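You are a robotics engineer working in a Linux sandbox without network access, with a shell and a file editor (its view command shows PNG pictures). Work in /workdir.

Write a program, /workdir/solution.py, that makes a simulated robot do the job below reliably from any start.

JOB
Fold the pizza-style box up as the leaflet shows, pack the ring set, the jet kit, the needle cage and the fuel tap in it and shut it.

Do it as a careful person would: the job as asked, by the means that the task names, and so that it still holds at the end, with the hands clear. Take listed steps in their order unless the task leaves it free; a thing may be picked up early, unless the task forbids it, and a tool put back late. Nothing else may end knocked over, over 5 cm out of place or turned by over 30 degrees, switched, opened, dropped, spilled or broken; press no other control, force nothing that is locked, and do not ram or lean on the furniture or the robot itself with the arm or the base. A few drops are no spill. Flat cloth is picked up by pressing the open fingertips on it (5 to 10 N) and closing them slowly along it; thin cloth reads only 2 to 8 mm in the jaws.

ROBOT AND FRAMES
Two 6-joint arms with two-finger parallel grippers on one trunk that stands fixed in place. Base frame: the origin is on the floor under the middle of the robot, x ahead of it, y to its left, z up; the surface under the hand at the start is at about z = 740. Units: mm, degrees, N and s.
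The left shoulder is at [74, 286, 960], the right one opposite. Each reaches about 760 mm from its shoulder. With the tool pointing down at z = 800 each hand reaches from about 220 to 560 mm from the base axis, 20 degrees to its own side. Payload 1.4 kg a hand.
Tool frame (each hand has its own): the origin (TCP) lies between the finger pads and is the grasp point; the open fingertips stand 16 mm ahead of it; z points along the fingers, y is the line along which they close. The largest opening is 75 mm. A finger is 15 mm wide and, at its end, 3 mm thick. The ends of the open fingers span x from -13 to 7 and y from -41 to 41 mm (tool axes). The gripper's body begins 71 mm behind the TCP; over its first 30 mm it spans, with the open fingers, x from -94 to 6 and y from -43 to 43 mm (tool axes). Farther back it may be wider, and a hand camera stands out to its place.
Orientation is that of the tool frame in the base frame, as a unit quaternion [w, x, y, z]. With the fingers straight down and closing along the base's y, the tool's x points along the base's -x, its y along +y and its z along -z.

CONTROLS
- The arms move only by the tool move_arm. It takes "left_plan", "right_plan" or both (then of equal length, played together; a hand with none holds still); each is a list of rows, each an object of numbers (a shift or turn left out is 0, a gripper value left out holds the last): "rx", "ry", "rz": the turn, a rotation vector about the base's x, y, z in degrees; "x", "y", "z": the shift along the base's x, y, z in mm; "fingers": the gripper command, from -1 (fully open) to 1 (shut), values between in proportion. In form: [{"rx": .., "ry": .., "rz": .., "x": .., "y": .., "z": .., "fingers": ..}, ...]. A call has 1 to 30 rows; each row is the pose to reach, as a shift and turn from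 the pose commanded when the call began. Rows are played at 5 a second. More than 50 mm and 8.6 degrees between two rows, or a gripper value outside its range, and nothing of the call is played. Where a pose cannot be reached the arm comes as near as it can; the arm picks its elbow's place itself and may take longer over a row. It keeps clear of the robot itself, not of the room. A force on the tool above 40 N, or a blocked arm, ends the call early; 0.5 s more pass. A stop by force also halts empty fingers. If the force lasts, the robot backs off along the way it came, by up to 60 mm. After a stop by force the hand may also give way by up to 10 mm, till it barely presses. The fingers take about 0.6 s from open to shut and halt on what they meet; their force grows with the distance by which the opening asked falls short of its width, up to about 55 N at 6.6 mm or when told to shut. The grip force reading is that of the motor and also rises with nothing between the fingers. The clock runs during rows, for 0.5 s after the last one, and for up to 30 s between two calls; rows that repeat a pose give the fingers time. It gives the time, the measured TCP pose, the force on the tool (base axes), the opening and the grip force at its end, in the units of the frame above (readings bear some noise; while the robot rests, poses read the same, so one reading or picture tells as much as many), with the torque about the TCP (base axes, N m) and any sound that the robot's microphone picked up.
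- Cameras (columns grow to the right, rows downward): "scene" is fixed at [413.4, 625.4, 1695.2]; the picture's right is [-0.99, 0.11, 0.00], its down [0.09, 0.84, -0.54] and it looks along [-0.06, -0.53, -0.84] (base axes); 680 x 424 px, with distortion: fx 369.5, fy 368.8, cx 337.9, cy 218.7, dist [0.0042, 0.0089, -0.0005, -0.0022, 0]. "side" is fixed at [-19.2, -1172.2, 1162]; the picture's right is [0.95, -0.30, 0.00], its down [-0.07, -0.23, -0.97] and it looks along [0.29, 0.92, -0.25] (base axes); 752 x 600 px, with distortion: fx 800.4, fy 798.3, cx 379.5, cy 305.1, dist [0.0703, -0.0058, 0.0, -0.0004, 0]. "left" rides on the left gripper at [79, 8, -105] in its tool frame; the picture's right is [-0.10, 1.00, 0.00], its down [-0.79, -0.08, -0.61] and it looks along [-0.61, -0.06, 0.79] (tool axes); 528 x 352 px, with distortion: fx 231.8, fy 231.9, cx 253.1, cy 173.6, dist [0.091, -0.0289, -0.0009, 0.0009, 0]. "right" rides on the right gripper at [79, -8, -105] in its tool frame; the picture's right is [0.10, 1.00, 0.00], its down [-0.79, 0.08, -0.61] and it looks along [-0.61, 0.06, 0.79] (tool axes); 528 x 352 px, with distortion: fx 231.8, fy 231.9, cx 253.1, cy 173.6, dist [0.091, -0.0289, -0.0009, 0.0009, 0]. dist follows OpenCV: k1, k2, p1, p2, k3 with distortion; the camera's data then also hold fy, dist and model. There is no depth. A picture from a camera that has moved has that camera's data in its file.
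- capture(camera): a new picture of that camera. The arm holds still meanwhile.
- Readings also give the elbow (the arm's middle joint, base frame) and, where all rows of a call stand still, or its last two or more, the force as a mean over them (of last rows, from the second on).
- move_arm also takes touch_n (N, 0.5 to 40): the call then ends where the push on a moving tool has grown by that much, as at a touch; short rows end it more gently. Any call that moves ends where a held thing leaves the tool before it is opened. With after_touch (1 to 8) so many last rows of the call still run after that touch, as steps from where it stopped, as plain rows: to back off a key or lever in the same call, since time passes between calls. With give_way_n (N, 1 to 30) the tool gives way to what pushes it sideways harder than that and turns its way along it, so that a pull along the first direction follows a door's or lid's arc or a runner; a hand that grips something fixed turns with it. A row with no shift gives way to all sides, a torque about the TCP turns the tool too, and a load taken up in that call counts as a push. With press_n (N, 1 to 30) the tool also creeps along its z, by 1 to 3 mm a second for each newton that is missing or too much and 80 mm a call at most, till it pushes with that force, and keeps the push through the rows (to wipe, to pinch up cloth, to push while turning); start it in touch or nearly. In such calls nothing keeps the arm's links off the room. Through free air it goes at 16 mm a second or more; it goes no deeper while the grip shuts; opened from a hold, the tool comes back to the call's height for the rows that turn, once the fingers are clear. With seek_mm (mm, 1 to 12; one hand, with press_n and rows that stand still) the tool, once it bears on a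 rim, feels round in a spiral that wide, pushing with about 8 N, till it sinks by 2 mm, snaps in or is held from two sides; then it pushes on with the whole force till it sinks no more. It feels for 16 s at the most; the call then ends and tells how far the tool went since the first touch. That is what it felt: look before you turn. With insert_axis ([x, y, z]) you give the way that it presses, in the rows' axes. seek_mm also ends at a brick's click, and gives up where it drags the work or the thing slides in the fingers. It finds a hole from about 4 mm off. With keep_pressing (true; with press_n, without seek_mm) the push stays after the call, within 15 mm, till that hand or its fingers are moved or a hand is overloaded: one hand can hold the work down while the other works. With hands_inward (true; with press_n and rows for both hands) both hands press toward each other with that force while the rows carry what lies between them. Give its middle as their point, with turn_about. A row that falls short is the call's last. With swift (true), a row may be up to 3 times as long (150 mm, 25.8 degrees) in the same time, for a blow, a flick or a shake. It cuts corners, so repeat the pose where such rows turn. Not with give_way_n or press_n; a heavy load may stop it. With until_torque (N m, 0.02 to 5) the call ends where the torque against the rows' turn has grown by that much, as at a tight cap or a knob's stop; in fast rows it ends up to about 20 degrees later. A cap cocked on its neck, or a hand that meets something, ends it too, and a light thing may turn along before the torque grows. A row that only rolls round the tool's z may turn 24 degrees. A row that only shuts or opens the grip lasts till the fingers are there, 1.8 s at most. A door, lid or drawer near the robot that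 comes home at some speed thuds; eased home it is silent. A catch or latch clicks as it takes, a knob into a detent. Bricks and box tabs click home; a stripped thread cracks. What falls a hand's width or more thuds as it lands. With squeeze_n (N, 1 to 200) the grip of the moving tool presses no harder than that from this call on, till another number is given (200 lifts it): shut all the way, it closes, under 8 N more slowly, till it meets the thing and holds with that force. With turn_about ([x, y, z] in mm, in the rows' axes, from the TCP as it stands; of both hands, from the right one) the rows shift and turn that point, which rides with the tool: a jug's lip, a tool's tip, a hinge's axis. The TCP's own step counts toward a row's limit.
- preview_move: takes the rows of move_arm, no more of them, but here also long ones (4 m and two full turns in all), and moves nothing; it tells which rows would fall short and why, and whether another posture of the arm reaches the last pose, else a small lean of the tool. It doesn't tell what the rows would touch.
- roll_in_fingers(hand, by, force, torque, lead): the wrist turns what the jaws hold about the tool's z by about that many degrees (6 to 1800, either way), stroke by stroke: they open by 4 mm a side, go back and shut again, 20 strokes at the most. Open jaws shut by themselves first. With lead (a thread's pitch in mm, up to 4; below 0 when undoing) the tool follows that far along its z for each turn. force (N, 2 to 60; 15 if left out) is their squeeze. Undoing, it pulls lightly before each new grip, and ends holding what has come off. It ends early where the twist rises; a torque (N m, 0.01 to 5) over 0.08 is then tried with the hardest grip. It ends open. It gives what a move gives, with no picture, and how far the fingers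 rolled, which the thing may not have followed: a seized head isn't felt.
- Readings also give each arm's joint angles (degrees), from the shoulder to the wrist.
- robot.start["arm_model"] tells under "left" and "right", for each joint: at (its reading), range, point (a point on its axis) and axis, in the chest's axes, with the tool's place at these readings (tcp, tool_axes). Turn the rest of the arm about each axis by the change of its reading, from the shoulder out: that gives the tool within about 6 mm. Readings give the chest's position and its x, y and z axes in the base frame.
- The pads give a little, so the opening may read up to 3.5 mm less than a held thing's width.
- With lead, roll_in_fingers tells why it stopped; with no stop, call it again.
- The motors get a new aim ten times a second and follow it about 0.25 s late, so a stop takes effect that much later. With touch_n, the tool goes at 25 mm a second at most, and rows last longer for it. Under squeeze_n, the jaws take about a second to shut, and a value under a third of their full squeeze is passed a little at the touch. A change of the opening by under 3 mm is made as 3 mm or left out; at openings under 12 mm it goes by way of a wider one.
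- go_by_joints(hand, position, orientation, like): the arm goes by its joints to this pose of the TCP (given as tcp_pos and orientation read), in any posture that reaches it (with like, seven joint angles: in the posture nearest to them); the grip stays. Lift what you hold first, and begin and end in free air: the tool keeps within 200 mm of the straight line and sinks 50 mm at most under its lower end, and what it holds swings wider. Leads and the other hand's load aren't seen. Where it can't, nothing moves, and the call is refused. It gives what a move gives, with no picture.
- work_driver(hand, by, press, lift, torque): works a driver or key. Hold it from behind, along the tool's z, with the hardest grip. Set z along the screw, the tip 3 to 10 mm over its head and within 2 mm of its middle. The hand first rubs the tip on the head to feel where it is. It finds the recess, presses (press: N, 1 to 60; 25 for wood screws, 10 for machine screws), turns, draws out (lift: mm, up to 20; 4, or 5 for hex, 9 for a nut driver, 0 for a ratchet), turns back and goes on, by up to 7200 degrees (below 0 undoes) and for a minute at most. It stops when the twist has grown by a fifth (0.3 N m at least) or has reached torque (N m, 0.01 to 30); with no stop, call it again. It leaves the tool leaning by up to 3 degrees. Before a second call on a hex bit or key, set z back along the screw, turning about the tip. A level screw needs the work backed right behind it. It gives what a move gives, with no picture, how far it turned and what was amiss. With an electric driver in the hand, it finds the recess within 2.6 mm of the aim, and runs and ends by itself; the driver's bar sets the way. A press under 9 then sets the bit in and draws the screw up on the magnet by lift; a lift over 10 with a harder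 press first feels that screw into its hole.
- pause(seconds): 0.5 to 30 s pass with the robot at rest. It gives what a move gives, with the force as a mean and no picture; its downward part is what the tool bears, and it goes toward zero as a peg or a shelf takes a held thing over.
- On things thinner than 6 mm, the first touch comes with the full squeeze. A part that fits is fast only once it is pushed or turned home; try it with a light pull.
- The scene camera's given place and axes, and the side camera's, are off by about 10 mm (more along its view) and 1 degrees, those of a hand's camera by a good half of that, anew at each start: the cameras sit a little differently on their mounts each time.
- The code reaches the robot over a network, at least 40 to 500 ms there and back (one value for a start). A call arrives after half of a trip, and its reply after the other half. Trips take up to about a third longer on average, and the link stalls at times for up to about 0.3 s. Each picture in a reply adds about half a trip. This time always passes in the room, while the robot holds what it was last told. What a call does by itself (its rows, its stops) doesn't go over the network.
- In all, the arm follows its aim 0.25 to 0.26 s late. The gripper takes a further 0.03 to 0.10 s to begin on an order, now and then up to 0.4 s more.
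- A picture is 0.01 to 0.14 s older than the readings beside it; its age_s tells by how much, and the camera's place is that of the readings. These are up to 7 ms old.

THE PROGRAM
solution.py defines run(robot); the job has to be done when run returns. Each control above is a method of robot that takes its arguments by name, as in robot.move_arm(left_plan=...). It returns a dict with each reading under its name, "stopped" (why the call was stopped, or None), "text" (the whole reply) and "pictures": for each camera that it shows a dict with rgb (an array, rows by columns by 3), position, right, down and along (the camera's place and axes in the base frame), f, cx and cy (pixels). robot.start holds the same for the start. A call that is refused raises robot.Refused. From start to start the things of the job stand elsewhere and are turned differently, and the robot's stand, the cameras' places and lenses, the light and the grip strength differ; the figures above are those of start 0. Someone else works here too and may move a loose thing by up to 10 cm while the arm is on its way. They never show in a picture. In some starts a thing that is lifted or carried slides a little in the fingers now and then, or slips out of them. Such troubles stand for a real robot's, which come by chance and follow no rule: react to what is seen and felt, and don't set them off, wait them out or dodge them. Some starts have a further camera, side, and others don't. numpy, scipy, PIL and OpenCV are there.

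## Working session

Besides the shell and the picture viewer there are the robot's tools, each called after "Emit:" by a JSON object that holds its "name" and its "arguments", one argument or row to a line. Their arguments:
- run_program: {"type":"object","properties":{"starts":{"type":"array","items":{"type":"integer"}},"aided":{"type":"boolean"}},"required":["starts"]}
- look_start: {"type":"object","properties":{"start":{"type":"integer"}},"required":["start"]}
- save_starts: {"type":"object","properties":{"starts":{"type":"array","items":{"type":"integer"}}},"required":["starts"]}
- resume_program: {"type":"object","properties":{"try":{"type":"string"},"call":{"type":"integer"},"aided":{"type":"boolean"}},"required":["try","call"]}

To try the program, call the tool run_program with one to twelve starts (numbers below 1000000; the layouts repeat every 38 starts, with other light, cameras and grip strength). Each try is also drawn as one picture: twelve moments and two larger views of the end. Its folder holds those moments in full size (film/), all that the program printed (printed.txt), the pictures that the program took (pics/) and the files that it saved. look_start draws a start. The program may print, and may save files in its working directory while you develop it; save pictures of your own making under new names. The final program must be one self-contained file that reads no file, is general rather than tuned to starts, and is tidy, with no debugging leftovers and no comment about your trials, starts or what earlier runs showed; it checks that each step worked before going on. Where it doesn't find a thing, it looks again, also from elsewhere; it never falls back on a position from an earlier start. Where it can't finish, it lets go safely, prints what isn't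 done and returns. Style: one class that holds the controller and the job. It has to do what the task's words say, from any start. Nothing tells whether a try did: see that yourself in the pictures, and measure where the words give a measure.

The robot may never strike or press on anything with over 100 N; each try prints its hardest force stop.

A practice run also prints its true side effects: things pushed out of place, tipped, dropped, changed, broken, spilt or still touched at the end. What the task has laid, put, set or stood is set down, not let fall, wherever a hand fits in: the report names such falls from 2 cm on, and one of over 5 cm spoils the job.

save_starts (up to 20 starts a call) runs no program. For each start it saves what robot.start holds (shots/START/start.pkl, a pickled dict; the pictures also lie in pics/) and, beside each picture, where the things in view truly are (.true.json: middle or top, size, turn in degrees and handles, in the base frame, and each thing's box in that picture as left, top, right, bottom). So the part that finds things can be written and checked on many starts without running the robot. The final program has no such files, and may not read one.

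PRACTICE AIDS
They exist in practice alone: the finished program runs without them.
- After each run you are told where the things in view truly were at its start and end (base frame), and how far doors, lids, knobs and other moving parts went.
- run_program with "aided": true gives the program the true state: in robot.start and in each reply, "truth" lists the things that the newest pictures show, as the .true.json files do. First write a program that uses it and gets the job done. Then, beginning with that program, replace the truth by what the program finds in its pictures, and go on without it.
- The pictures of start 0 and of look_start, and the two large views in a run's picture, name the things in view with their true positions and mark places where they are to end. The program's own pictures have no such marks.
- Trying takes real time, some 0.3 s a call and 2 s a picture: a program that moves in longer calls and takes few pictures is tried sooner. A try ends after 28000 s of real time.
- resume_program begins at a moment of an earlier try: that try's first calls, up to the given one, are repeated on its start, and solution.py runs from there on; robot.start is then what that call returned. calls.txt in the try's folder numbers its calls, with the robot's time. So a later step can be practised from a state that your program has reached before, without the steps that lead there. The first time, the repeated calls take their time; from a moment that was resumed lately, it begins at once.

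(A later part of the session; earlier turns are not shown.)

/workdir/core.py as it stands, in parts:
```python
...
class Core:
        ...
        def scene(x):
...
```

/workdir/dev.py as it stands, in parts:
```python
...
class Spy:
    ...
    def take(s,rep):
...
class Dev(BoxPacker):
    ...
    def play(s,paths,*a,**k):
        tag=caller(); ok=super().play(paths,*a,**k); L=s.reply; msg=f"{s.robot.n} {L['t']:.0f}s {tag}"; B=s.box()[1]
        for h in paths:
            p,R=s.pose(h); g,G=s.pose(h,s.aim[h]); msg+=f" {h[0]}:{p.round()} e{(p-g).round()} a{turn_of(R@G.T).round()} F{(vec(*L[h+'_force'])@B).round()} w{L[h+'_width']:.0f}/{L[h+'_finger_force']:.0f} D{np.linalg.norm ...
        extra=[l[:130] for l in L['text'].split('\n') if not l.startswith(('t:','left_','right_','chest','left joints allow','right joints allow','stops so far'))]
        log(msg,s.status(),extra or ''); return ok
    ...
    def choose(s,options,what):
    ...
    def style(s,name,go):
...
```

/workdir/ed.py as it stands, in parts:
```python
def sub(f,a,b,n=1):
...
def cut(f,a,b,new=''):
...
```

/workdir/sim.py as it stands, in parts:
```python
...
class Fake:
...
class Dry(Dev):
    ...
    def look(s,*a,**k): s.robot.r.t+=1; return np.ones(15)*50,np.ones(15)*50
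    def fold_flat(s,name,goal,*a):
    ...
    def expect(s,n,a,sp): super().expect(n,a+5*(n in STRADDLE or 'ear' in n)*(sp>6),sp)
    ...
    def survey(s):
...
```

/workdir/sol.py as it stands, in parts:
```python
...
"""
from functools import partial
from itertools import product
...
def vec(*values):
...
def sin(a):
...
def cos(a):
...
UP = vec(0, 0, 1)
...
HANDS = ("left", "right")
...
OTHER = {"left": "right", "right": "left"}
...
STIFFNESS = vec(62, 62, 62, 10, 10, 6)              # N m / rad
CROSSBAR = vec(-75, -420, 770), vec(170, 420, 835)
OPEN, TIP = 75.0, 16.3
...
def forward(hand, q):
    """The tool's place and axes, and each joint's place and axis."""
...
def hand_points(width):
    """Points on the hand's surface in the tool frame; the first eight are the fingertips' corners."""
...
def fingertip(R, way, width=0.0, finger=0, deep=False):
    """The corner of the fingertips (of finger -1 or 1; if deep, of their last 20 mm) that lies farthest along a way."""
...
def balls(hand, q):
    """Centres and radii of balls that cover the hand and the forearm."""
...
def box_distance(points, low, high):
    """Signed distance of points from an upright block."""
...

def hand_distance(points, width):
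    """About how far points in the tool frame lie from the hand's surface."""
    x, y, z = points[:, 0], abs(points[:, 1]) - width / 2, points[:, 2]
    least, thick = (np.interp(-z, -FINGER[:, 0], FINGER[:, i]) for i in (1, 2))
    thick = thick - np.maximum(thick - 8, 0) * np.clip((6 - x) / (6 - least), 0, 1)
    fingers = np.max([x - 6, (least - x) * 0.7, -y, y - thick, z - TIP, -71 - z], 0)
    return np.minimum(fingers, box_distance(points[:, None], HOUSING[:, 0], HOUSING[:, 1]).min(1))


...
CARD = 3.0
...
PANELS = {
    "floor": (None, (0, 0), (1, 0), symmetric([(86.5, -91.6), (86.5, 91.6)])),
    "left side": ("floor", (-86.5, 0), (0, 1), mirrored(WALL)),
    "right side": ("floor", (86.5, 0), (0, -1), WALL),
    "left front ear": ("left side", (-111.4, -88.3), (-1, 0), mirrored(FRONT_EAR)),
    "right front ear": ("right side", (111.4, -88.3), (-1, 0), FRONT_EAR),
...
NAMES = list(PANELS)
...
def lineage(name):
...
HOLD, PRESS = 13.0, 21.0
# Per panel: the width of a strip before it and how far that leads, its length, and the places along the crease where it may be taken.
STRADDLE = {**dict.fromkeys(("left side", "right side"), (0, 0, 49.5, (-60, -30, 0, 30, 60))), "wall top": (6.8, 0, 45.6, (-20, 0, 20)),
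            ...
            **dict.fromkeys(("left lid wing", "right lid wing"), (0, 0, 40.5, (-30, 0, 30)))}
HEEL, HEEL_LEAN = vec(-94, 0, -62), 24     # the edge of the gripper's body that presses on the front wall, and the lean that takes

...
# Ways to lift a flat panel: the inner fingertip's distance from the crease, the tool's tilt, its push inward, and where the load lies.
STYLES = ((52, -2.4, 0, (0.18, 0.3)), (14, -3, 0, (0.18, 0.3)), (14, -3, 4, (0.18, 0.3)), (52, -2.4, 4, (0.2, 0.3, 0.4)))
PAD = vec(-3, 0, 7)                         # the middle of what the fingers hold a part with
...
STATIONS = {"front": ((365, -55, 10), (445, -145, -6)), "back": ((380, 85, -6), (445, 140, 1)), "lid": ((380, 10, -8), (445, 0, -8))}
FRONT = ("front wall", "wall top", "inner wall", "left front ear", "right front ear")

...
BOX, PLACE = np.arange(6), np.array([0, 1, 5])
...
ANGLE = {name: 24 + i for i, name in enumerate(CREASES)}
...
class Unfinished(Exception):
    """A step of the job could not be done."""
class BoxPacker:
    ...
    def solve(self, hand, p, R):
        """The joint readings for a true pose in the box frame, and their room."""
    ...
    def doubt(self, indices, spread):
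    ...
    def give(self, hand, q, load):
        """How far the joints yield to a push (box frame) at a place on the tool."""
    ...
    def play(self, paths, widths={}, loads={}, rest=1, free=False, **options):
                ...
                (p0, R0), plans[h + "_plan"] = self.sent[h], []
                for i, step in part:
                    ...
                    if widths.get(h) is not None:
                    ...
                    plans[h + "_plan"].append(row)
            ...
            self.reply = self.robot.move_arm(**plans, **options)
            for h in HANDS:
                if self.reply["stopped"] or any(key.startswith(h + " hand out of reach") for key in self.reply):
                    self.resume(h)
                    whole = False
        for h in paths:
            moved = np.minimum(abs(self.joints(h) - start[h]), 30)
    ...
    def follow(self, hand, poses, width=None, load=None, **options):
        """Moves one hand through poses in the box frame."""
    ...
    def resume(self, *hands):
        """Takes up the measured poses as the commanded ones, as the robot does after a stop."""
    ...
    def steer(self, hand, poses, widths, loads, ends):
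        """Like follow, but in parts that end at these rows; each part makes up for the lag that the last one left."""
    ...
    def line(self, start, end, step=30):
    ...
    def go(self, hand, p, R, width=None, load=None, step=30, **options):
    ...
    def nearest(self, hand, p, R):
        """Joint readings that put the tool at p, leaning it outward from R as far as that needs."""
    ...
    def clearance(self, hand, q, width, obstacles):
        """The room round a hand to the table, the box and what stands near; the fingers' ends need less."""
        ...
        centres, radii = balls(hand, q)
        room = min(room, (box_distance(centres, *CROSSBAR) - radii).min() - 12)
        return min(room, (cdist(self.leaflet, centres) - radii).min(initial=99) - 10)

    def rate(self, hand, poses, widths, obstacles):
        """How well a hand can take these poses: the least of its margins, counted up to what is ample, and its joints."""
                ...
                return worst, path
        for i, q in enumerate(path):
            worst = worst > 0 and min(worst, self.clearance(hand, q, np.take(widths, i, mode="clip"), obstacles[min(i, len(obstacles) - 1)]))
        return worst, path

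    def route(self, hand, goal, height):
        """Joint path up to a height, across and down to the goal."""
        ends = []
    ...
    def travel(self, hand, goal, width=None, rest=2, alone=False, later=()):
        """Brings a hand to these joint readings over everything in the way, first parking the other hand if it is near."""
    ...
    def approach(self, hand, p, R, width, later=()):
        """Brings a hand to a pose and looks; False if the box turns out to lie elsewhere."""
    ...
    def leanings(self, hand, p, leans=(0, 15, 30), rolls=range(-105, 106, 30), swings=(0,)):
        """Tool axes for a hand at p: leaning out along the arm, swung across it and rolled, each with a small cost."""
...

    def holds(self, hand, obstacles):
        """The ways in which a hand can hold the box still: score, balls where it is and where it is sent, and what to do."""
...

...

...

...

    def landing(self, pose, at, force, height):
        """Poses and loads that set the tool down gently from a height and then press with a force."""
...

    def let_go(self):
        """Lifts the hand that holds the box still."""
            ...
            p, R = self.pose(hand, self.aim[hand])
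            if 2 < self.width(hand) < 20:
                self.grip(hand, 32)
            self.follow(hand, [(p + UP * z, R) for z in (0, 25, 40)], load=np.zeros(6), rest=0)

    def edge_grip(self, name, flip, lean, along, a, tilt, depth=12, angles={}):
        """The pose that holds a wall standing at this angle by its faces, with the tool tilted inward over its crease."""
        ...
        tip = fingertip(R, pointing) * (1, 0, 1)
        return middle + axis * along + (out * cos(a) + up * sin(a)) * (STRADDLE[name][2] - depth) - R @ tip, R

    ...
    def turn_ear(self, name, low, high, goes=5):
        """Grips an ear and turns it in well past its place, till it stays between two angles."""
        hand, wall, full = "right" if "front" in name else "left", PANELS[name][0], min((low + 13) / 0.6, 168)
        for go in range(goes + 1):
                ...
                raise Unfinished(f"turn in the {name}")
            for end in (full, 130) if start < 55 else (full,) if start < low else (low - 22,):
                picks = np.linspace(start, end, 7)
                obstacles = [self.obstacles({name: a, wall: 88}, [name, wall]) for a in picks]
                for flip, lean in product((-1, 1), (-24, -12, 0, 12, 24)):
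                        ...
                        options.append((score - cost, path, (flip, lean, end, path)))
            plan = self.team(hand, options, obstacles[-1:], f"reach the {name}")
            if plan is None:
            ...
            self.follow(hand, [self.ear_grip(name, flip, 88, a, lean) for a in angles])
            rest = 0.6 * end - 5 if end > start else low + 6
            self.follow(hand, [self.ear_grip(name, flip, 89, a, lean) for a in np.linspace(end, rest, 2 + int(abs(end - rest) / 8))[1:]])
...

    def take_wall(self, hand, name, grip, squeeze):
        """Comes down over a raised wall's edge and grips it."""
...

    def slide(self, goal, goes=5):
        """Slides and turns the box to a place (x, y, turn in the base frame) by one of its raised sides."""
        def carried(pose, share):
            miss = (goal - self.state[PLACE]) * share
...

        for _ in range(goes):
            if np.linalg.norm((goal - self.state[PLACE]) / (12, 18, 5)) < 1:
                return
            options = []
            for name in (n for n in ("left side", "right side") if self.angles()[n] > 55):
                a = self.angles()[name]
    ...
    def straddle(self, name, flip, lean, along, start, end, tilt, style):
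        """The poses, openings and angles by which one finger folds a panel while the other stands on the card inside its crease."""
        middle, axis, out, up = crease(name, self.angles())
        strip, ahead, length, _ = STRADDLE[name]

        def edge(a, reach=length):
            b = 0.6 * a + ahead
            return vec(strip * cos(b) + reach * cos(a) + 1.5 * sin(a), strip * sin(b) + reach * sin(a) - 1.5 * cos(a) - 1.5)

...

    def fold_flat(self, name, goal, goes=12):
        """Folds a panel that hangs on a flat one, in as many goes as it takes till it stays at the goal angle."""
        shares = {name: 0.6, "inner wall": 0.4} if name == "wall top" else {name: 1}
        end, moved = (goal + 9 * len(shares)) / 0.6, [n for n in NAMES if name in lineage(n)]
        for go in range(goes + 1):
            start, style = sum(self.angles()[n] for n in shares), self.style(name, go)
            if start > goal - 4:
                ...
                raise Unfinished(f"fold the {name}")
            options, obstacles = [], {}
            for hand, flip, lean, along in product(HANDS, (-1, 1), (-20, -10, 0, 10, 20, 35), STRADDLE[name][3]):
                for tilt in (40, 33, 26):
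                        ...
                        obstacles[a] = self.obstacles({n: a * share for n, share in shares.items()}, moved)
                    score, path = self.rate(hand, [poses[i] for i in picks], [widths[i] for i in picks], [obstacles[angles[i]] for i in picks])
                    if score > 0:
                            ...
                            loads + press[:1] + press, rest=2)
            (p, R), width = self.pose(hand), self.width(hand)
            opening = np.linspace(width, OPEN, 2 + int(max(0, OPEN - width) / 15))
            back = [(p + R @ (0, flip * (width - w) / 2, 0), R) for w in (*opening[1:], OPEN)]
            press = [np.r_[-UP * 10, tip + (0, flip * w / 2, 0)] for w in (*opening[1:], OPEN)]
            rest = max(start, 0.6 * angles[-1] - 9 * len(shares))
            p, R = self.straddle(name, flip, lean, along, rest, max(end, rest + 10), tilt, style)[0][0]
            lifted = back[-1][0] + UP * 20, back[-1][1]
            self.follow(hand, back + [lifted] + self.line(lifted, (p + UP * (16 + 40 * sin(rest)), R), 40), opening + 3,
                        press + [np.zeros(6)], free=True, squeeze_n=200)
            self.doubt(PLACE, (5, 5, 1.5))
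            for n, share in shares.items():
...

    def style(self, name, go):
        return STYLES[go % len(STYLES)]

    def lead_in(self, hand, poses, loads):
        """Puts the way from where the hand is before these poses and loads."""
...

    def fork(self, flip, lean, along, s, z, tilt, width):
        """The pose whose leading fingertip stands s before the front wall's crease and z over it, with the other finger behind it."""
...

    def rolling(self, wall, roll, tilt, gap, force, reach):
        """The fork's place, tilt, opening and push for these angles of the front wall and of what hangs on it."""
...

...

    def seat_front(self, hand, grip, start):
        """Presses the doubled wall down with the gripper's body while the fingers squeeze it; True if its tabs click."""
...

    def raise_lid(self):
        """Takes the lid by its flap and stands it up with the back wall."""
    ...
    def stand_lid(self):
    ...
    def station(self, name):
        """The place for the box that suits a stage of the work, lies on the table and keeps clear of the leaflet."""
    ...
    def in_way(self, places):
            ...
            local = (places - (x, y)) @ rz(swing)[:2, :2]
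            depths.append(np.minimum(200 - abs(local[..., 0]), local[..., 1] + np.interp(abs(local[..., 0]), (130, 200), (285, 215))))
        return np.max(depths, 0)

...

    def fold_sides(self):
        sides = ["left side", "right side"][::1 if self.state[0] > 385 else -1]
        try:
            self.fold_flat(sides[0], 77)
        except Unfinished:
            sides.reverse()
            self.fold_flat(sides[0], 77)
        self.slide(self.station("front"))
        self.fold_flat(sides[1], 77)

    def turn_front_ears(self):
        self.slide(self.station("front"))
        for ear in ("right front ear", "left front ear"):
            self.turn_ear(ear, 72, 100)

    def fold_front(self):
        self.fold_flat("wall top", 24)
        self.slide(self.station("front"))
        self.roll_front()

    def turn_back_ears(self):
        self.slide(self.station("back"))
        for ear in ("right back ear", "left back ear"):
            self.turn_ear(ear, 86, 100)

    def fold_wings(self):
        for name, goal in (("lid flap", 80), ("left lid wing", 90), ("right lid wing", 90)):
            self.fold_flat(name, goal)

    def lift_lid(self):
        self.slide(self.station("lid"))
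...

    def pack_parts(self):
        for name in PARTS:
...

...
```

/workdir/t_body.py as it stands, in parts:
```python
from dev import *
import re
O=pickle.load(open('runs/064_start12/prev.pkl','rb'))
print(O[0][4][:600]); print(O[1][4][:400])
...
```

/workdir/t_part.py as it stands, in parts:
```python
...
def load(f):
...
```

```bash
cd /workdir; cat ed.py build.sh; python3 - <<'E'
from ed import *
sub('a','from functools import partial','import re\nfrom functools import partial')
sub('a','CROSSBAR = vec(-75, -420, 770), vec(170, 420, 835)','BODY = np.array([[(-75, -420, 780), (160, 420, 853)], [(-20, 240, 853), (140, 360, 1000)], [(-20, -360, 853), (140, -240, 1000)]], float)')
sub('a','''def hand_distance(''','''def body_gap(hand, q, width):
    """The room between a hand and the robot's trunk and shoulders."""
    (p, R, _, _), (centres, radii) = forward(hand, q), balls(hand, q)
    points, sizes = np.vstack([hand_points(width)[:48] @ R.T + p, centres]), np.r_[[18] * 48, radii + 3]
    return (box_distance(points[:, None], BODY[:, 0], BODY[:, 1]).min(1) - sizes).min()


def hand_distance(''')
sub('c','''        room = min(room, (box_distance(centres, *CROSSBAR) - radii).min() - 12)
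        return min(room, (cdist''','''        return min(room, body_gap(hand, q, width), (cdist''')
sub('c','def rate(self, hand, poses, widths, obstacles):','def rate(self, hand, poses, widths, obstacles, press=0):')
sub('c','''        for i, q in enumerate(path):
            worst = worst > 0 and min(worst, self.clearance(hand, q, np.take(widths, i, mode="clip"), obstacles[min(i, len(obstacles) - 1)]))
''','''        for i, q in enumerate(path):
            width = np.take(widths, i, mode="clip")
            worst = worst > 0 and min(worst, self.clearance(hand, q, width, obstacles[min(i, len(obstacles) - 1)]))
            if press and worst > 0:
                worst = min(worst, body_gap(hand, q + self.give(hand, q, vec(0, 0, -press, 0, 0, TIP)), width))
''')
sub('c','''            for h in paths:
                (p0, R0), plans[h + "_plan"] = self.sent[h], []
''','''            before = dict(self.sent)
            for h in paths:
                (p0, R0), plans[h + "_plan"] = self.sent[h], []
''')
sub('c','''            for h in HANDS:
                if self.reply["stopped"] or any(key.startswith(h + " hand out of reach") for key in self.reply):
                    self.resume(h)
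                    whole = False
''','''            short = re.search(r"out of reach.*?row (\\d+).*?short by ([\\d.]+)", self.reply["text"])
            whole = not (self.reply["stopped"] or short)
            if self.reply["stopped"]:
                self.resume(*HANDS)
            elif short:
                for h in paths:
                    (p, R), (p1, _) = ([before[h]] + [step[h] for _, step in part])[int(short[1]) - 1:][:2]
                    self.resume(h)
                    self.sent[h] = p + (p1 - p) * max(0, 1 - float(short[2]) / (np.linalg.norm(p1 - p) + 0.1)), R
''')
# holds
cut('e','    def holds(self','    def landing(','''    def holds(self, hand, obstacles, walls):
        """The ways in which a hand can hold the box still, by one of these walls or else by pressing on it.

        Each is a score, the balls where the hand is and where it is sent, and what to do."""
        found = []

        def add(score, q, load, action):
            if score > 0:
                found.append((score, *(np.concatenate(part) for part in zip(balls(hand, q), balls(hand, q + self.give(hand, q, load)))), action))

        for wall in walls:
            near = [self.obstacles({}, [n for n in NAMES if wall in lineage(n) or n in FRONT])]
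            for grip in product((-1, 1), (-30, -15, 0, 15, 30), (-55, -25, 0, 25, 55)):
                score, path = self.rate(hand, [self.edge_grip(wall, *grip, 92, 6 * (not self.locked))], 30, near + obstacles, 8)
                add(score / 2 - abs(grip[1]) / 15, path[0], vec(0, 0, -8, 0, 0, 0), partial(self.hold_wall, hand, wall, grip))
        for spot in () if walls else product((-45, 0, 45), (-55, -20, 20, 55, 115, 170), [CARD]):
            for R, cost in self.leanings(hand, spot, swings=(-15, 0, 15)):
                tip = fingertip(R, -UP)
                score, path = self.rate(hand, [(spot - R @ tip, R)], 0, obstacles, HOLD)
                add(score / 2 - cost - abs(spot[1]) / 40, path[0], np.r_[-UP * HOLD, tip], partial(self.hold_down, hand, vec(*spot), R))
        if self.holder == hand and bool(walls) == (self.width(hand) > 1.2):
            if walls or self.rate(hand, [self.pose(hand, self.aim[hand])], 0, obstacles)[0] > 2:
                add(7 - abs(self.pose(hand)[0][1]) / 40 * (not walls), self.aim[hand], self.load[hand], lambda: True)
        return found

    def team(self, hand, strokes, obstacles, what, walls=()):
        """Picks a hand's stroke from (score, joint path, plan) and sets the other hand to hold the box for it."""
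        holds, pairs = self.holds(OTHER[hand], obstacles, walls), []
        for score, path, plan in strokes if holds else ():
            scores, centres, radii = (np.array(part) for part in list(zip(*holds))[:3])
            own, size = (np.concatenate(part) for part in zip(*(balls(hand, q) for q in path)))
            gap = (cdist(centres.reshape(-1, 3), own) - size - radii.reshape(-1, 1)).reshape(len(holds), -1).min(1)
            total = score + scores + np.minimum(gap, 45) / 3 - 100 * (gap < 25)
            if total.max() > -50:
                pairs.append((total.max(), (holds[total.argmax()][3], plan, gap[total.argmax()])))
        hold, plan, _ = self.choose(pairs, what)
        return plan if hold() else None

    def hold_down(self, hand, spot, R):
        """Presses the card on the table with shut fingers."""
        self.let_go()
        tip = fingertip(R, -UP)
        self.travel(hand, self.nearest(hand, spot - R @ tip + UP * 16, R), 0, rest=0)
        poses, loads = self.landing((spot - R @ tip, R), tip, HOLD, 16)
        self.follow(hand, poses, load=loads, rest=0)
        self.holder = hand
        return True

    def hold_wall(self, hand, name, grip):
        """Grips a wall, stands it upright and presses it on the table."""
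        self.let_go()
        held = self.take_wall(hand, name, grip, 30)
        self.holder = hand
        if not held:
            self.let_go()
            return False
        pose = self.pose(hand) if self.locked else self.edge_grip(name, *grip, 93, 8)
        self.follow(hand, [pose] * 3, load=[vec(0, 0, -f, 0, 0, 10) for f in (0, 4, 8)])
        if not self.locked:
            self.expect(name, 90, 2)
        self.doubt(PLACE, (3, 3, 1))
        return True

''')
sub('e','''            if 2 < self.width(hand) < 20:
                self.grip(hand, 32)
''','''            if 1.2 < self.width(hand) < 20:
                self.follow(hand, [(p, R)], load=np.zeros(6), rest=0)
                self.grip(hand, 32)
                for name in () if self.locked else SIDES:
                    self.doubt(ANGLE[name], 10)
''')
sub('e','''"right" if "front" in name else "left", PANELS[name][0], min((low + 13) / 0.6, 168)''','''"right" if "front" in name else "left", PANELS[name][0], (low + 5) * 1.85''')
sub('e','''            for end in (full, 130) if start < 55 else (full,) if start < low else (low - 22,):
                picks = np.linspace(start, end, 7)
''','''            full += 6 * (low - 15 < start < low)
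            for end in (full, 130) if start < 55 else (full,) if start < low else (low - 22,):
                picks = np.linspace(start, min(end, 168), 7)
''')
sub('e','''obstacles[-1:], f"reach the {name}")''','''obstacles[-1:], f"reach the {name}", SIDES * self.locked)''')
sub('e','''rest = 0.6 * end - 5 if end > start else low + 6''','''rest = end / 1.85 + 2 if end > start else low + 6''')
sub('e','def slide(self, goal, goes=5):','def slide(self, station, slack=1, goes=5):')
sub('e','''to a place (x, y, turn in the base frame) by one of its raised sides."""
''','''to a station by one of its raised sides."""
        goal = self.station(station)

''')
sub('e','''(12, 18, 5)) < 1:''','''(12, 18, 5)) < slack:''')
sub('e','''n for n in ("left side", "right side") if''','''n for n in SIDES if''')
sub('e','def fold_flat(self, name, goal, goes=12):','def fold_flat(self, name, goal, station, goes=12):')
sub('e','''            options, obstacles = [], {}
            for hand, flip, lean, along in product(HANDS, (-1, 1), (-20,''','''            if max(self.angles()[side] for side in SIDES) > 55 and (start < 55 or name not in SIDES or self.state[0] < 335):
                self.slide(station, 2.5)
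            options, obstacles = [], {}
            for hand, flip, lean, along in product(HANDS, (-1, 1), (-20,''')
sub('e','''[obstacles[angles[i]] for i in picks])''','''[obstacles[angles[i]] for i in picks], PRESS)''')
sub('e','self.style(name, go)','STYLES[go % len(STYLES)]')
cut('e','            (p, R), width = self.pose(hand), self.width(hand)\n            opening','            self.doubt(PLACE, (5, 5, 1.5))','''            rest = max(start, 0.6 * angles[-1] - 9 * len(shares))
            p, R = self.straddle(name, flip, lean, along, rest, max(end, rest + 10), tilt, style)[0][0]
            self.ease_off(hand, flip, tip, (p + UP * (16 + 40 * sin(rest)), R))
''')
cut('e','    def style(self','    def lead_in(','''    def ease_off(self, hand, flip, tip, goal):
        """Lets a folded panel spring back while one finger still holds the card down, and then lifts the hand."""
        for _ in range(4):
            (p, R), width = self.pose(hand), self.width(hand)
            opening = np.linspace(width, OPEN, 2 + int(max(0, OPEN - width) / 11))
            back = [(p + R @ (0, flip * (width - w) / 2, 0), R) for w in (*opening, OPEN)]
            press = [np.r_[-UP * 8, tip + (0, flip * w / 2, 0)] for w in (*opening, OPEN)]
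            lifted = back[-1][0] + UP * 20, back[-1][1]
            if self.follow(hand, back + [lifted] + self.line(lifted, goal, 40), [width + 1, width + 4, *opening[1:] + 3],
                           press + [np.zeros(6)], free=True, squeeze_n=200):
                return
        raise Unfinished("take the hand off the box")

''')
sub('f','STYLES = ((52, -2.4, 0, (0.18, 0.3)), (14, -3, 0, (0.18, 0.3)), (14, -3, 4, (0.18, 0.3)), (52, -2.4, 4, (0.2, 0.3, 0.4)))','STYLES = ((14, -3, 4, (0.18, 0.3)), (52, -2.4, 0, (0.18, 0.3)), (52, -2.4, 4, (0.2, 0.3, 0.4)))')
sub('f','FRONT = (','SIDES = ("left side", "right side")\nFRONT = (')
cut('g','    def rolling(','    def seat_front(','''    def lip(self, reach):
        """How far before the front wall's crease and how high a place on the inner wall lies."""
        wall, top, inner = np.cumsum([self.angles()[name] for name in FRONT[:3]])
        return sum(length * vec(cos(a), sin(a)) for length, a in ((49, wall), (6.8, top), (reach, inner)))

    def fork_stroke(self, steps, picks, alongs, walls=()):
        """Chooses how the right hand takes a stroke's steps and has the left hold the box; gives the grip, poses, openings and loads."""
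        obstacles, options = [self.obstacles({"front wall": wall, "inner wall": inner}, FRONT) for _, wall, inner in picks], []
        for flip, lean, along in product((-1, 1), (-15, 0, 15), alongs):
            poses = [self.fork(flip, lean, flip * along, *steps[i][:4])[0] for i, *_ in picks]
            score, path = self.rate("right", poses, [steps[i][3] for i, *_ in picks], obstacles)
            heel, room = self.solve("right", *self.fork(flip, HEEL_LEAN, flip * along, -9, 16, 0, 10)[0]) if walls else (path[0], 10)
            if min(score, room) > 0:
                options.append((score + min(room, 10) - abs(lean) / 5 - abs(along - alongs[0]) / 6, path + [heel], (flip, lean, flip * along)))
        grip = self.team("right", options, obstacles[-1:], "reach the front wall with both hands", walls)
        if grip:
            poses, tips = zip(*(self.fork(*grip, *step[:4]) for step in steps))
            if self.approach("right", poses[0][0] - poses[0][1][:, 2] * 25, poses[0][1], steps[0][3]):
                return grip, poses, [step[3] for step in steps], [np.r_[0, step[4:], tip] for step, tip in zip(steps, tips)]

    def fold_front(self, goes=8):
        """Raises the front wall, lays its flaps over the ears and presses them down till their tabs click."""
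        for _ in range(goes):
            if self.angles()["front wall"] < 38:
                for ear in ("right front ear", "left front ear"):
                    self.turn_ear(ear, 68, 104)
                if self.lip(45)[1] < 16:
                    self.fold_flat("wall top", 28, "front")
                self.slide("front", 1.5)
                self.raise_front()
            elif self.roll_over():
                return
        raise Unfinished("lock the front wall")

    def raise_front(self):
        """Wedges the shut fingers under the front wall's flaps and on under the wall, and pushes it upright."""
        edge = max(self.lip(48)[0], 62)
        steps = [(s, 5.5, 52, 0, 0, 0) for s in (edge + 14, edge + 3, (edge + 56) / 2)] + [(58, 7, 52, 0, 1.5, 0.5)]
        steps += [(r * cos(a) + 2 * sin(a), r * sin(a), 52, 0, f * sin(a + 25), f * cos(a + 25)) for r, a, f in (
            (52, 15, 2), (47, 28, 2.5), (44, 42, 3), (42, 56, 3), (41, 69, 3.5), (40, 81, 4), (40, 91, 4.5))]
        stroke = self.fork_stroke(steps, ((0, 0, 25), (5, 35, 30), (-1, 90, 30)), (0, 25, -25))
        if stroke:
            grip, poses, widths, loads = stroke
            self.steer("right", poses, widths, loads, (1, 4, 7, 9))
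            back = [self.fork(*grip, s, z, 52, 0)[0] for s, z in ((16, 37), (30, 30), (48, 26), (75, 36), (95, 60), (90, 90))]
            self.follow("right", back, load=np.zeros(6), free=True)
            self.doubt(PLACE, (4, 4, 1.5))
            for name, angle, spread in (("front wall", 48, 10), ("wall top", 4, 6), ("inner wall", max(25, self.angles()["inner wall"]), 12)):
                self.expect(name, angle, spread)
            self.look("right")

    def roll_over(self):
        """Rolls the flaps over the ears with one finger while the other holds the front wall against the upright side."""
        s, z = self.lip(32)
        steps = [(max(s, 25) + 22, z, 52, 44, 0, 0), (max(s, 15), z, 52, 44, 1, 0), (max(s, 15) / 2 - 3, (z + 74) / 2, 52, 44, 2, 0),
                 (-10, 75, 52, 44, 3, -1), (-25, 74, 52, 44, 4, -2), (-29, 62, 40, 40, 2, -4), (-29, 48, 25, 34, 0.5, -5),
                 (-26, 34, 10, 29, -0.5, -6), (-22, 20, 0, 25, 0, -6)]
        stroke = self.fork_stroke(steps, ((0, 50, 30), (4, 90, 60), (-1, 90, 150)), (56, 48, 62), SIDES[:1])
        if not stroke:
            return False
        hand, (grip, poses, widths, loads) = "right", stroke
        self.steer(hand, poses[:6], widths[:6], loads[:6], (2, 4, 5))
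        for push in (0, 3, 6, 6):
            self.follow(hand, poses[6:7] + poses[6:], widths[6:7] + widths[6:], [load - (0, 0, push, 0, 0, 0) for load in loads[6:7] + loads[6:]], rest=2)
            if self.pose(hand)[0][2] < 50:
                self.locked = self.seat_front(hand, grip, poses[-1])
                break
            self.go(hand, *poses[5], widths[5], np.zeros(6), rest=2)
        p, R = self.fork(*grip, -10, 22, 0, 30)[0]
        self.follow(hand, self.line(self.pose(hand), (p + UP * 70, R)), 34, np.zeros(6), free=True)
        self.doubt(PLACE, (4, 4, 1.5))
        for name, angles in (("front wall", (53, 90)), ("wall top", (15, 88)), ("inner wall", (70, 91)), ("left front ear", (80, 90)),
                             ("right front ear", (80, 90)), ("left side", (90, 89)), ("right side", (79, 89))):
            self.expect(name, angles[self.locked], 1.5 if self.locked else 12)
        self.look(hand)
        return self.locked

''')
cut('j','    def fold_sides(','    def pack_parts(','''    def fold_sides(self):
        sides = list(SIDES[::1 if self.state[0] > 385 else -1])
        try:
            self.fold_flat(sides[0], 76, "front")
        except Unfinished:
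            sides.reverse()
            self.fold_flat(sides[0], 76, "front")
        for side in sides[::-1]:
            self.fold_flat(side, 76, "front")

    def turn_front_ears(self):
        self.slide("front")
        for ear in ("right front ear", "left front ear"):
            self.turn_ear(ear, 71, 100)

    def turn_back_ears(self):
        self.slide("back")
        for ear in ("right back ear", "left back ear"):
            self.turn_ear(ear, 86, 100)

    def fold_wings(self):
        for name, goal in (("lid flap", 80), ("left lid wing", 90), ("right lid wing", 90)):
            self.fold_flat(name, goal, "back")

    def lift_lid(self):
        self.slide("lid")
        self.raise_lid()
        self.stand_lid()

''')
sub('e','(low + 5) * 1.85','np.interp(low, (70, 86), (141, 176))')
sub('e','rest = end / 1.85 + 2 if','rest = 0.55 * end if')
E
sed -i '/def style(s,name,go)/,+1d' dev.py; grep -n CROSSBAR src/*.py; ./build.sh; sed -i 's/if name==.wall top.: s.state\[ANGLE\[name\]\]=12/if name=="wall top": s.state[ANGLE[name]]=12/' sim.py; OMP_NUM_THREADS=1 python3 sim.py 0 1 2 3 5 12
```

```text
def sub(f,a,b,n=1):
    f='/workdir/src/'+F[f]; t=open(f).read(); assert a in t,(f,a); open(f,'w').write(t.replace(a,b) if n==0 else t.replace(a,b,n))
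def cut(f,a,b,new=''):
    f='/workdir/src/'+F[f]; t=open(f).read(); i=t.index(a); j=t.index(b,i) if b else len(t); open(f,'w').write(t[:i]+new+t[j:])
def add(f,t): open('/workdir/src/'+F[f],'a').write(t)
import os
F={n[0]:n for n in os.listdir('/workdir/src') if n.endswith('.py')}
#!/bin/bash
cd /workdir/src; cat a_model.py f_consts.py b_vision.py c_control.py d_look.py e_fold.py $(ls g_*.py h_*.py i_*.py j_*.py 2>/dev/null) > ../sol.py
0 26s MARK retire [380. 10. -8.] 656 ['END ok'] !!=[]
1 26s MARK retire [380. 10. -8.] 638 ['END ok'] !!=[]
2 27s MARK retire [380. 10. -8.] 654 ['END ok'] !!=[]
3 24s MARK retire [380. 10. -8.] 645 ['END ok'] !!=[]
5 15s MARK turn_front_ears [365. -55. 10.] 219 ['END FAIL reach the front wall with both hands'] !!=[]
12 26s MARK retire [380. 10. -8.] 657 ['END ok'] !!=[]
```

```bash
cd /workdir; python3 - <<'E'
from ed import *
sub('e','{name: 0.6, "inner wall": 0.4}','{name: 0.2, "inner wall": 0.8}')
sub('e','b = 0.6 * a + ahead','b = 0.2 * a')
sub('e','strip, ahead, length, _ = STRADDLE[name]','strip, length, _ = STRADDLE[name]')
sub('e','STRADDLE[name][3]','STRADDLE[name][2]')
sub('e','(STRADDLE[name][2] - depth)','(STRADDLE[name][1] - depth)')
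cut('f','# Per panel: the width','HEEL, HEEL_LEAN','''# Per panel: the width of a strip before it, its length, and the places along the crease where it may be taken.
STRADDLE = {**dict.fromkeys(("left side", "right side"), (0, 49.5, (-60, -30, 0, 30, 60))), "wall top": (6.8, 45.6, (-20, 0, 20)),
            "lid flap": (0, 39.5, (-35, 0, 35)), **dict.fromkeys(("left lid wing", "right lid wing"), (0, 40.5, (-30, 0, 30)))}
''')
sub('e','[name][1] - depth)','[name][1] - depth)')
sub('e','(STRADDLE[name][1] - depth)','(STRADDLE.get(name, (0, 49))[1] - depth)')
E
./build.sh; tail -12 /tmp/d5/log.txt | cut -c1-200; grep -h -A0 "choose reach the front wall" /tmp/d{0,1,2,3,12}/log.txt; grep -h -A14 "choose reach the front wall" /tmp/d1/log.txt | tail -22 | cut -c1-150
```

```text
213 turn_ear right 19 [-65. -58. 51.] [39. 29. 113. 37. 90. -25.] room 32 gap 45 clr 1 jump 8
216 turn_ear right 9 [-50. -96. 51.] [24. 30. 113. 37. 90. 25.] room 49 gap 49 clr 16 jump 6
218 turn_ear right 6 [-50. -96. 106.] [24. 23. 108. 49. 90. 25.] room 39 gap 107 clr 28 jump 4
MARK turn_front_ears [365. -55. 10.] 219
choose reach the wall top 2 9.6 right 1 -20 0 40
221 let_go left 3 [0. 118. 59.] [33. 43. 90. 49. 75. 7.] room 39 gap 110 clr 14 jump 4
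223 travel right 6 [0. -163. 34.] [13. 25. 126. 9. 88. 4.] room 46 gap 122 clr 24 jump 7
227 fold_flat right 12 [0. -162. 19.] [13. 28. 127. 6. 88. 4.] room 48 gap 168 clr -1 jump 1
230 fold_flat right 11 [0. -141. 36.] [35. 38. 112. 25. 133. 17.] room 45 gap 66 clr -1 jump 5
234 ease_off right 15 [0. -158. 51.] [15. 22. 125. 13. 92. 5.] room 45 gap 66 clr 4 jump 8
GO wall top style (14, -3, 4, (0.18, 0.3)) lean -20 from 12 to 26
END FAIL reach the front wall with both hands
choose reach the front wall with both hands 5 41.8 (1, 0, 0) 61
--
choose reach the front wall with both hands 9 40.3 (1, 0, 56) 43 left side
--
choose reach the front wall with both hands 7 42.0 (1, 0, 0) 52
--
choose reach the front wall with both hands 9 40.3 (1, 0, 56) 43 left side
--
choose reach the front wall with both hands 5 42.0 (1, 0, 0) 53
--
choose reach the front wall with both hands 9 40.3 (1, 0, 56) 43 left side
--
choose reach the front wall with both hands 4 29.8 (1, 0, 0) 61
--
choose reach the front wall with both hands 9 40.3 (1, 0, 56) 43 left side
--
choose reach the front wall with both hands 3 31.7 (1, -15, 0) 48
--
choose reach the front wall with both hands 9 40.3 (1, 0, 56) 43 left side
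228 travel right 11 [1. -237. 32.] [-16. 63. 75. 70. 44. -37.] room 11 gap 73 clr 27 jump 8
230 raise_front right 1 [1. -217. 17.] [-13. 63. 79. 64. 43. -34.] room 24 gap 162 clr 13 jump 6
232 raise_front right 3 [1. -162. 19.] [-6. 57. 90. 52. 41. -24.] room 26 gap 107 clr 10 jump 6
234 raise_front right 3 [1. -138. 41.] [-3. 52. 94. 49. 40. -19.] room 37 gap 86 clr 3 jump 2
235 raise_front right 2 [1. -121. 50.] [-0. 49. 96. 46. 39. -15.] room 37 gap 68 clr 17 jump 2
236 raise_front right 2 [1. -106. 52.] [2. 48. 98. 43. 39. -12.] room 37 gap 52 clr 14 jump 2
239 raise_front right 6 [1. -194. 102.] [-11. 49. 83. 71. 42. -30.] room 17 gap 67 clr 17 jump 8
choose reach the front wall with both hands 9 40.3 (1, 0, 56) 43 left side
241 let_go left 3 [1. 20. 59.] [44. 59. 58. 63. 90. 41.] room 25 gap 140 clr 21 jump 4
245 travel left 13 [-95. 58. 90.] [58. 16. 126. 7. 86. -24.] room 20 gap 130 clr 15 jump 6
248 take_wall left 4 [-95. 58. 55.] [58. 21. 129. -1. 86. -24.] room 44 gap 207 clr 15 jump 4
249 hold_wall left 3 [-82. 58. 56.] [49. 27. 118. 12. 68. -26.] room 57 gap 191 clr 2 jump 18
251 travel right 3 [-55. -197. 86.] [-14. 43. 100. 63. 43. -34.] room 20 gap 183 clr 34 jump 6
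253 roll_over right 2 [-55. -156. 71.] [-8. 41. 107. 52. 41. -26.] room 31 gap 143 clr -1 jump 7
255 roll_over right 2 [-55. -108. 69.] [0. 37. 114. 40. 39. -14.] room 37 gap 97 clr -3 jump 7
256 roll_over right 1 [-55. -93. 68.] [3. 37. 116. 36. 38. -10.] room 36 gap 83 clr -4 jump 4
257 roll_over right 1 [-55. -88. 63.] [8. 32. 118. 32. 50. -2.] room 48 gap 68 clr -5 jump 12
259 roll_over right 4 [-55. -82. 38.] [27. 32. 113. 35. 90. 18.] room 53 gap 42 clr -13 jump 15
261 seat_front right 5 [-54. -87. 44.] [24. 52. 84. 67. 86. 14.] room 21 gap 44 clr -7 jump 7
263 seat_front right 3 [-54. -87. 34.] [24. 54. 84. 66. 86. 14.] room 22 gap 51 clr -7 jump 1
266 seat_front right 9 [-54. -87. 34.] [24. 54. 84. 66. 86. 14.] room 22 gap 51 clr -8 jump 0
268 seat_front right 4 [-54. -87. 34.] [24. 54. 84. 66. 86. 14.] room 22 gap 51 clr -5 jump 0
```

```bash
cd /workdir; cat > t_d5.py <<'E'
from sim import *
import os,sys
n=int(sys.argv[1]); os.chdir('/tmp'); s=Dry(Fake(n)); s.survey(); s.parts={}
for k,v in {'left side':76,'right side':76,'left front ear':73,'right front ear':73,'wall top':4,'inner wall':24}.items(): s.expect(k,v,1)
s.state[PLACE]=s.station('front'); print(s.state[PLACE],s.table); L=s.leaflet[::10]; print(L[:,:2].round().tolist())
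O=s.obstacles({},FRONT)
for along in (0,-25,-50):
  for lean in (-15,0,15):
    out=[]
    for st in ((112,5.5,52,0),(41,21,52,0),(1,40,52,0)):
        q,room=s.solve('right',*s.fork(1,lean,-along,*st)[0]); c,r=balls('right',q); out.append((round(room),round(s.clearance('right',q,0,O)),round((cdist(s.leaflet,c)-r).min()),round(body_gap('right',q,0))))
    print(along,lean,s.fork(1,lean,-along,*st)[0][0].round(),out)
E
python3 t_d5.py 5; python3 - <<'E'
import json,glob
for f in glob.glob('/workdir/shots/5/pics/*scene.true.json'):
    for t in json.load(open(f))['things']:
        if 'pizza' not in t['name']: print(t['name'],t.get('centre'),t.get('size'),t.get('yaw'))
E
```

```text
[365. -55.  10.] [ 200. -400.]
[]
ring set [261.0, -111.0, 749.0] [54.0, 54.0, 18.0] 111.0
jet kit [442.0, -54.0, 750.0] [60.0, 42.0, 20.0] 36.0
needle cage [375.0, -289.0, 750.0] [45.0, 40.0, 20.0] 151.0
fuel tap [399.0, -158.0, 750.0] [66.0, 46.0, 21.0] -6.0Traceback (most recent call last):
  File "/workdir/t_d5.py", line 11, in <module>
    q,room=s.solve('right',*s.fork(1,lean,-along,*st)[0]); c,r=balls('right',q); out.append((round(room),round(s.clearance('right',q,0,O)),round((cdist(s.leaflet,c)-r).min()),round(body_gap('right',q,0))))
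                                                                                                                                                 ~~~~~~~~~~~~~~~~~~~~~~~~~~^^
    return umr_minimum(a, axis, None, out, keepdims, initial, where)
ValueError: zero-size array to reduction operation minimum which has no identity
```

```bash
cd /workdir; python3 - <<'E'
from ed import *
cut('g','    def fork_stroke(','    def fold_front(','''    def fork_stroke(self, steps, picks, alongs, walls=()):
        """Chooses how the right hand takes a stroke's steps and has the left hold the box; gives the grip, poses, openings and loads."""
        def pose(grip, steeper, s, z, tilt, width, *_):
            return self.fork(*grip, s, z, min(tilt, 52 - steeper), width)

        obstacles, options = [self.obstacles({"front wall": wall, "inner wall": inner}, FRONT) for _, wall, inner in picks], []
        for flip, lean, along, steeper in product((-1, 1), (-15, 0, 15), alongs, (0, 8)):
            grip = flip, lean, flip * along
            score, path = self.rate("right", [pose(grip, steeper, *steps[i])[0] for i, *_ in picks], [steps[i][3] for i, *_ in picks], obstacles)
            heel, room = self.solve("right", *self.fork(flip, HEEL_LEAN, flip * along, -9, 16, 0, 10)[0]) if walls else (path[0], 10)
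            if min(score, room) > 0:
                cost = abs(lean) / 5 + abs(along - alongs[0]) / 10 + steeper
                options.append((min(score, 8) + min(room, 10) - cost, path + [heel], (grip, steeper)))
        plan = self.team("right", options, obstacles[-1:], "reach the front wall with both hands", walls)
        if plan:
            poses, tips = zip(*(pose(*plan, *step) for step in steps))
            if self.approach("right", poses[0][0] - poses[0][1][:, 2] * 25, poses[0][1], steps[0][3]):
                return plan[0], poses, [step[3] for step in steps], [np.r_[0, step[4:], tip] for step, tip in zip(steps, tips)]

''')
sub('g','(0, 25, -25))','(0, 25, -25, 50, -50))')
sub('g','self.fork(*grip, s, z, 52, 0)[0] for s, z in','self.fork(*grip, s, z, 48, 0)[0] for s, z in')
sub('i','(130, 200), (285, 215)','(130, 200), (310, 215)')
E
./build.sh; OMP_NUM_THREADS=1 python3 sim.py $(seq 4 37) 2>&1 | grep -v "'END ok'\] !!=\[\]" | cut -c1-260
```

```text
9 25s MARK lift_lid [380. 10. -8.] 534 ['END FAIL reach the ring set'] !!=[]
15 15s MARK fold_front [420. -116.9 -1. ] 288 ['END FAIL reach the left back ear'] !!=[]
```

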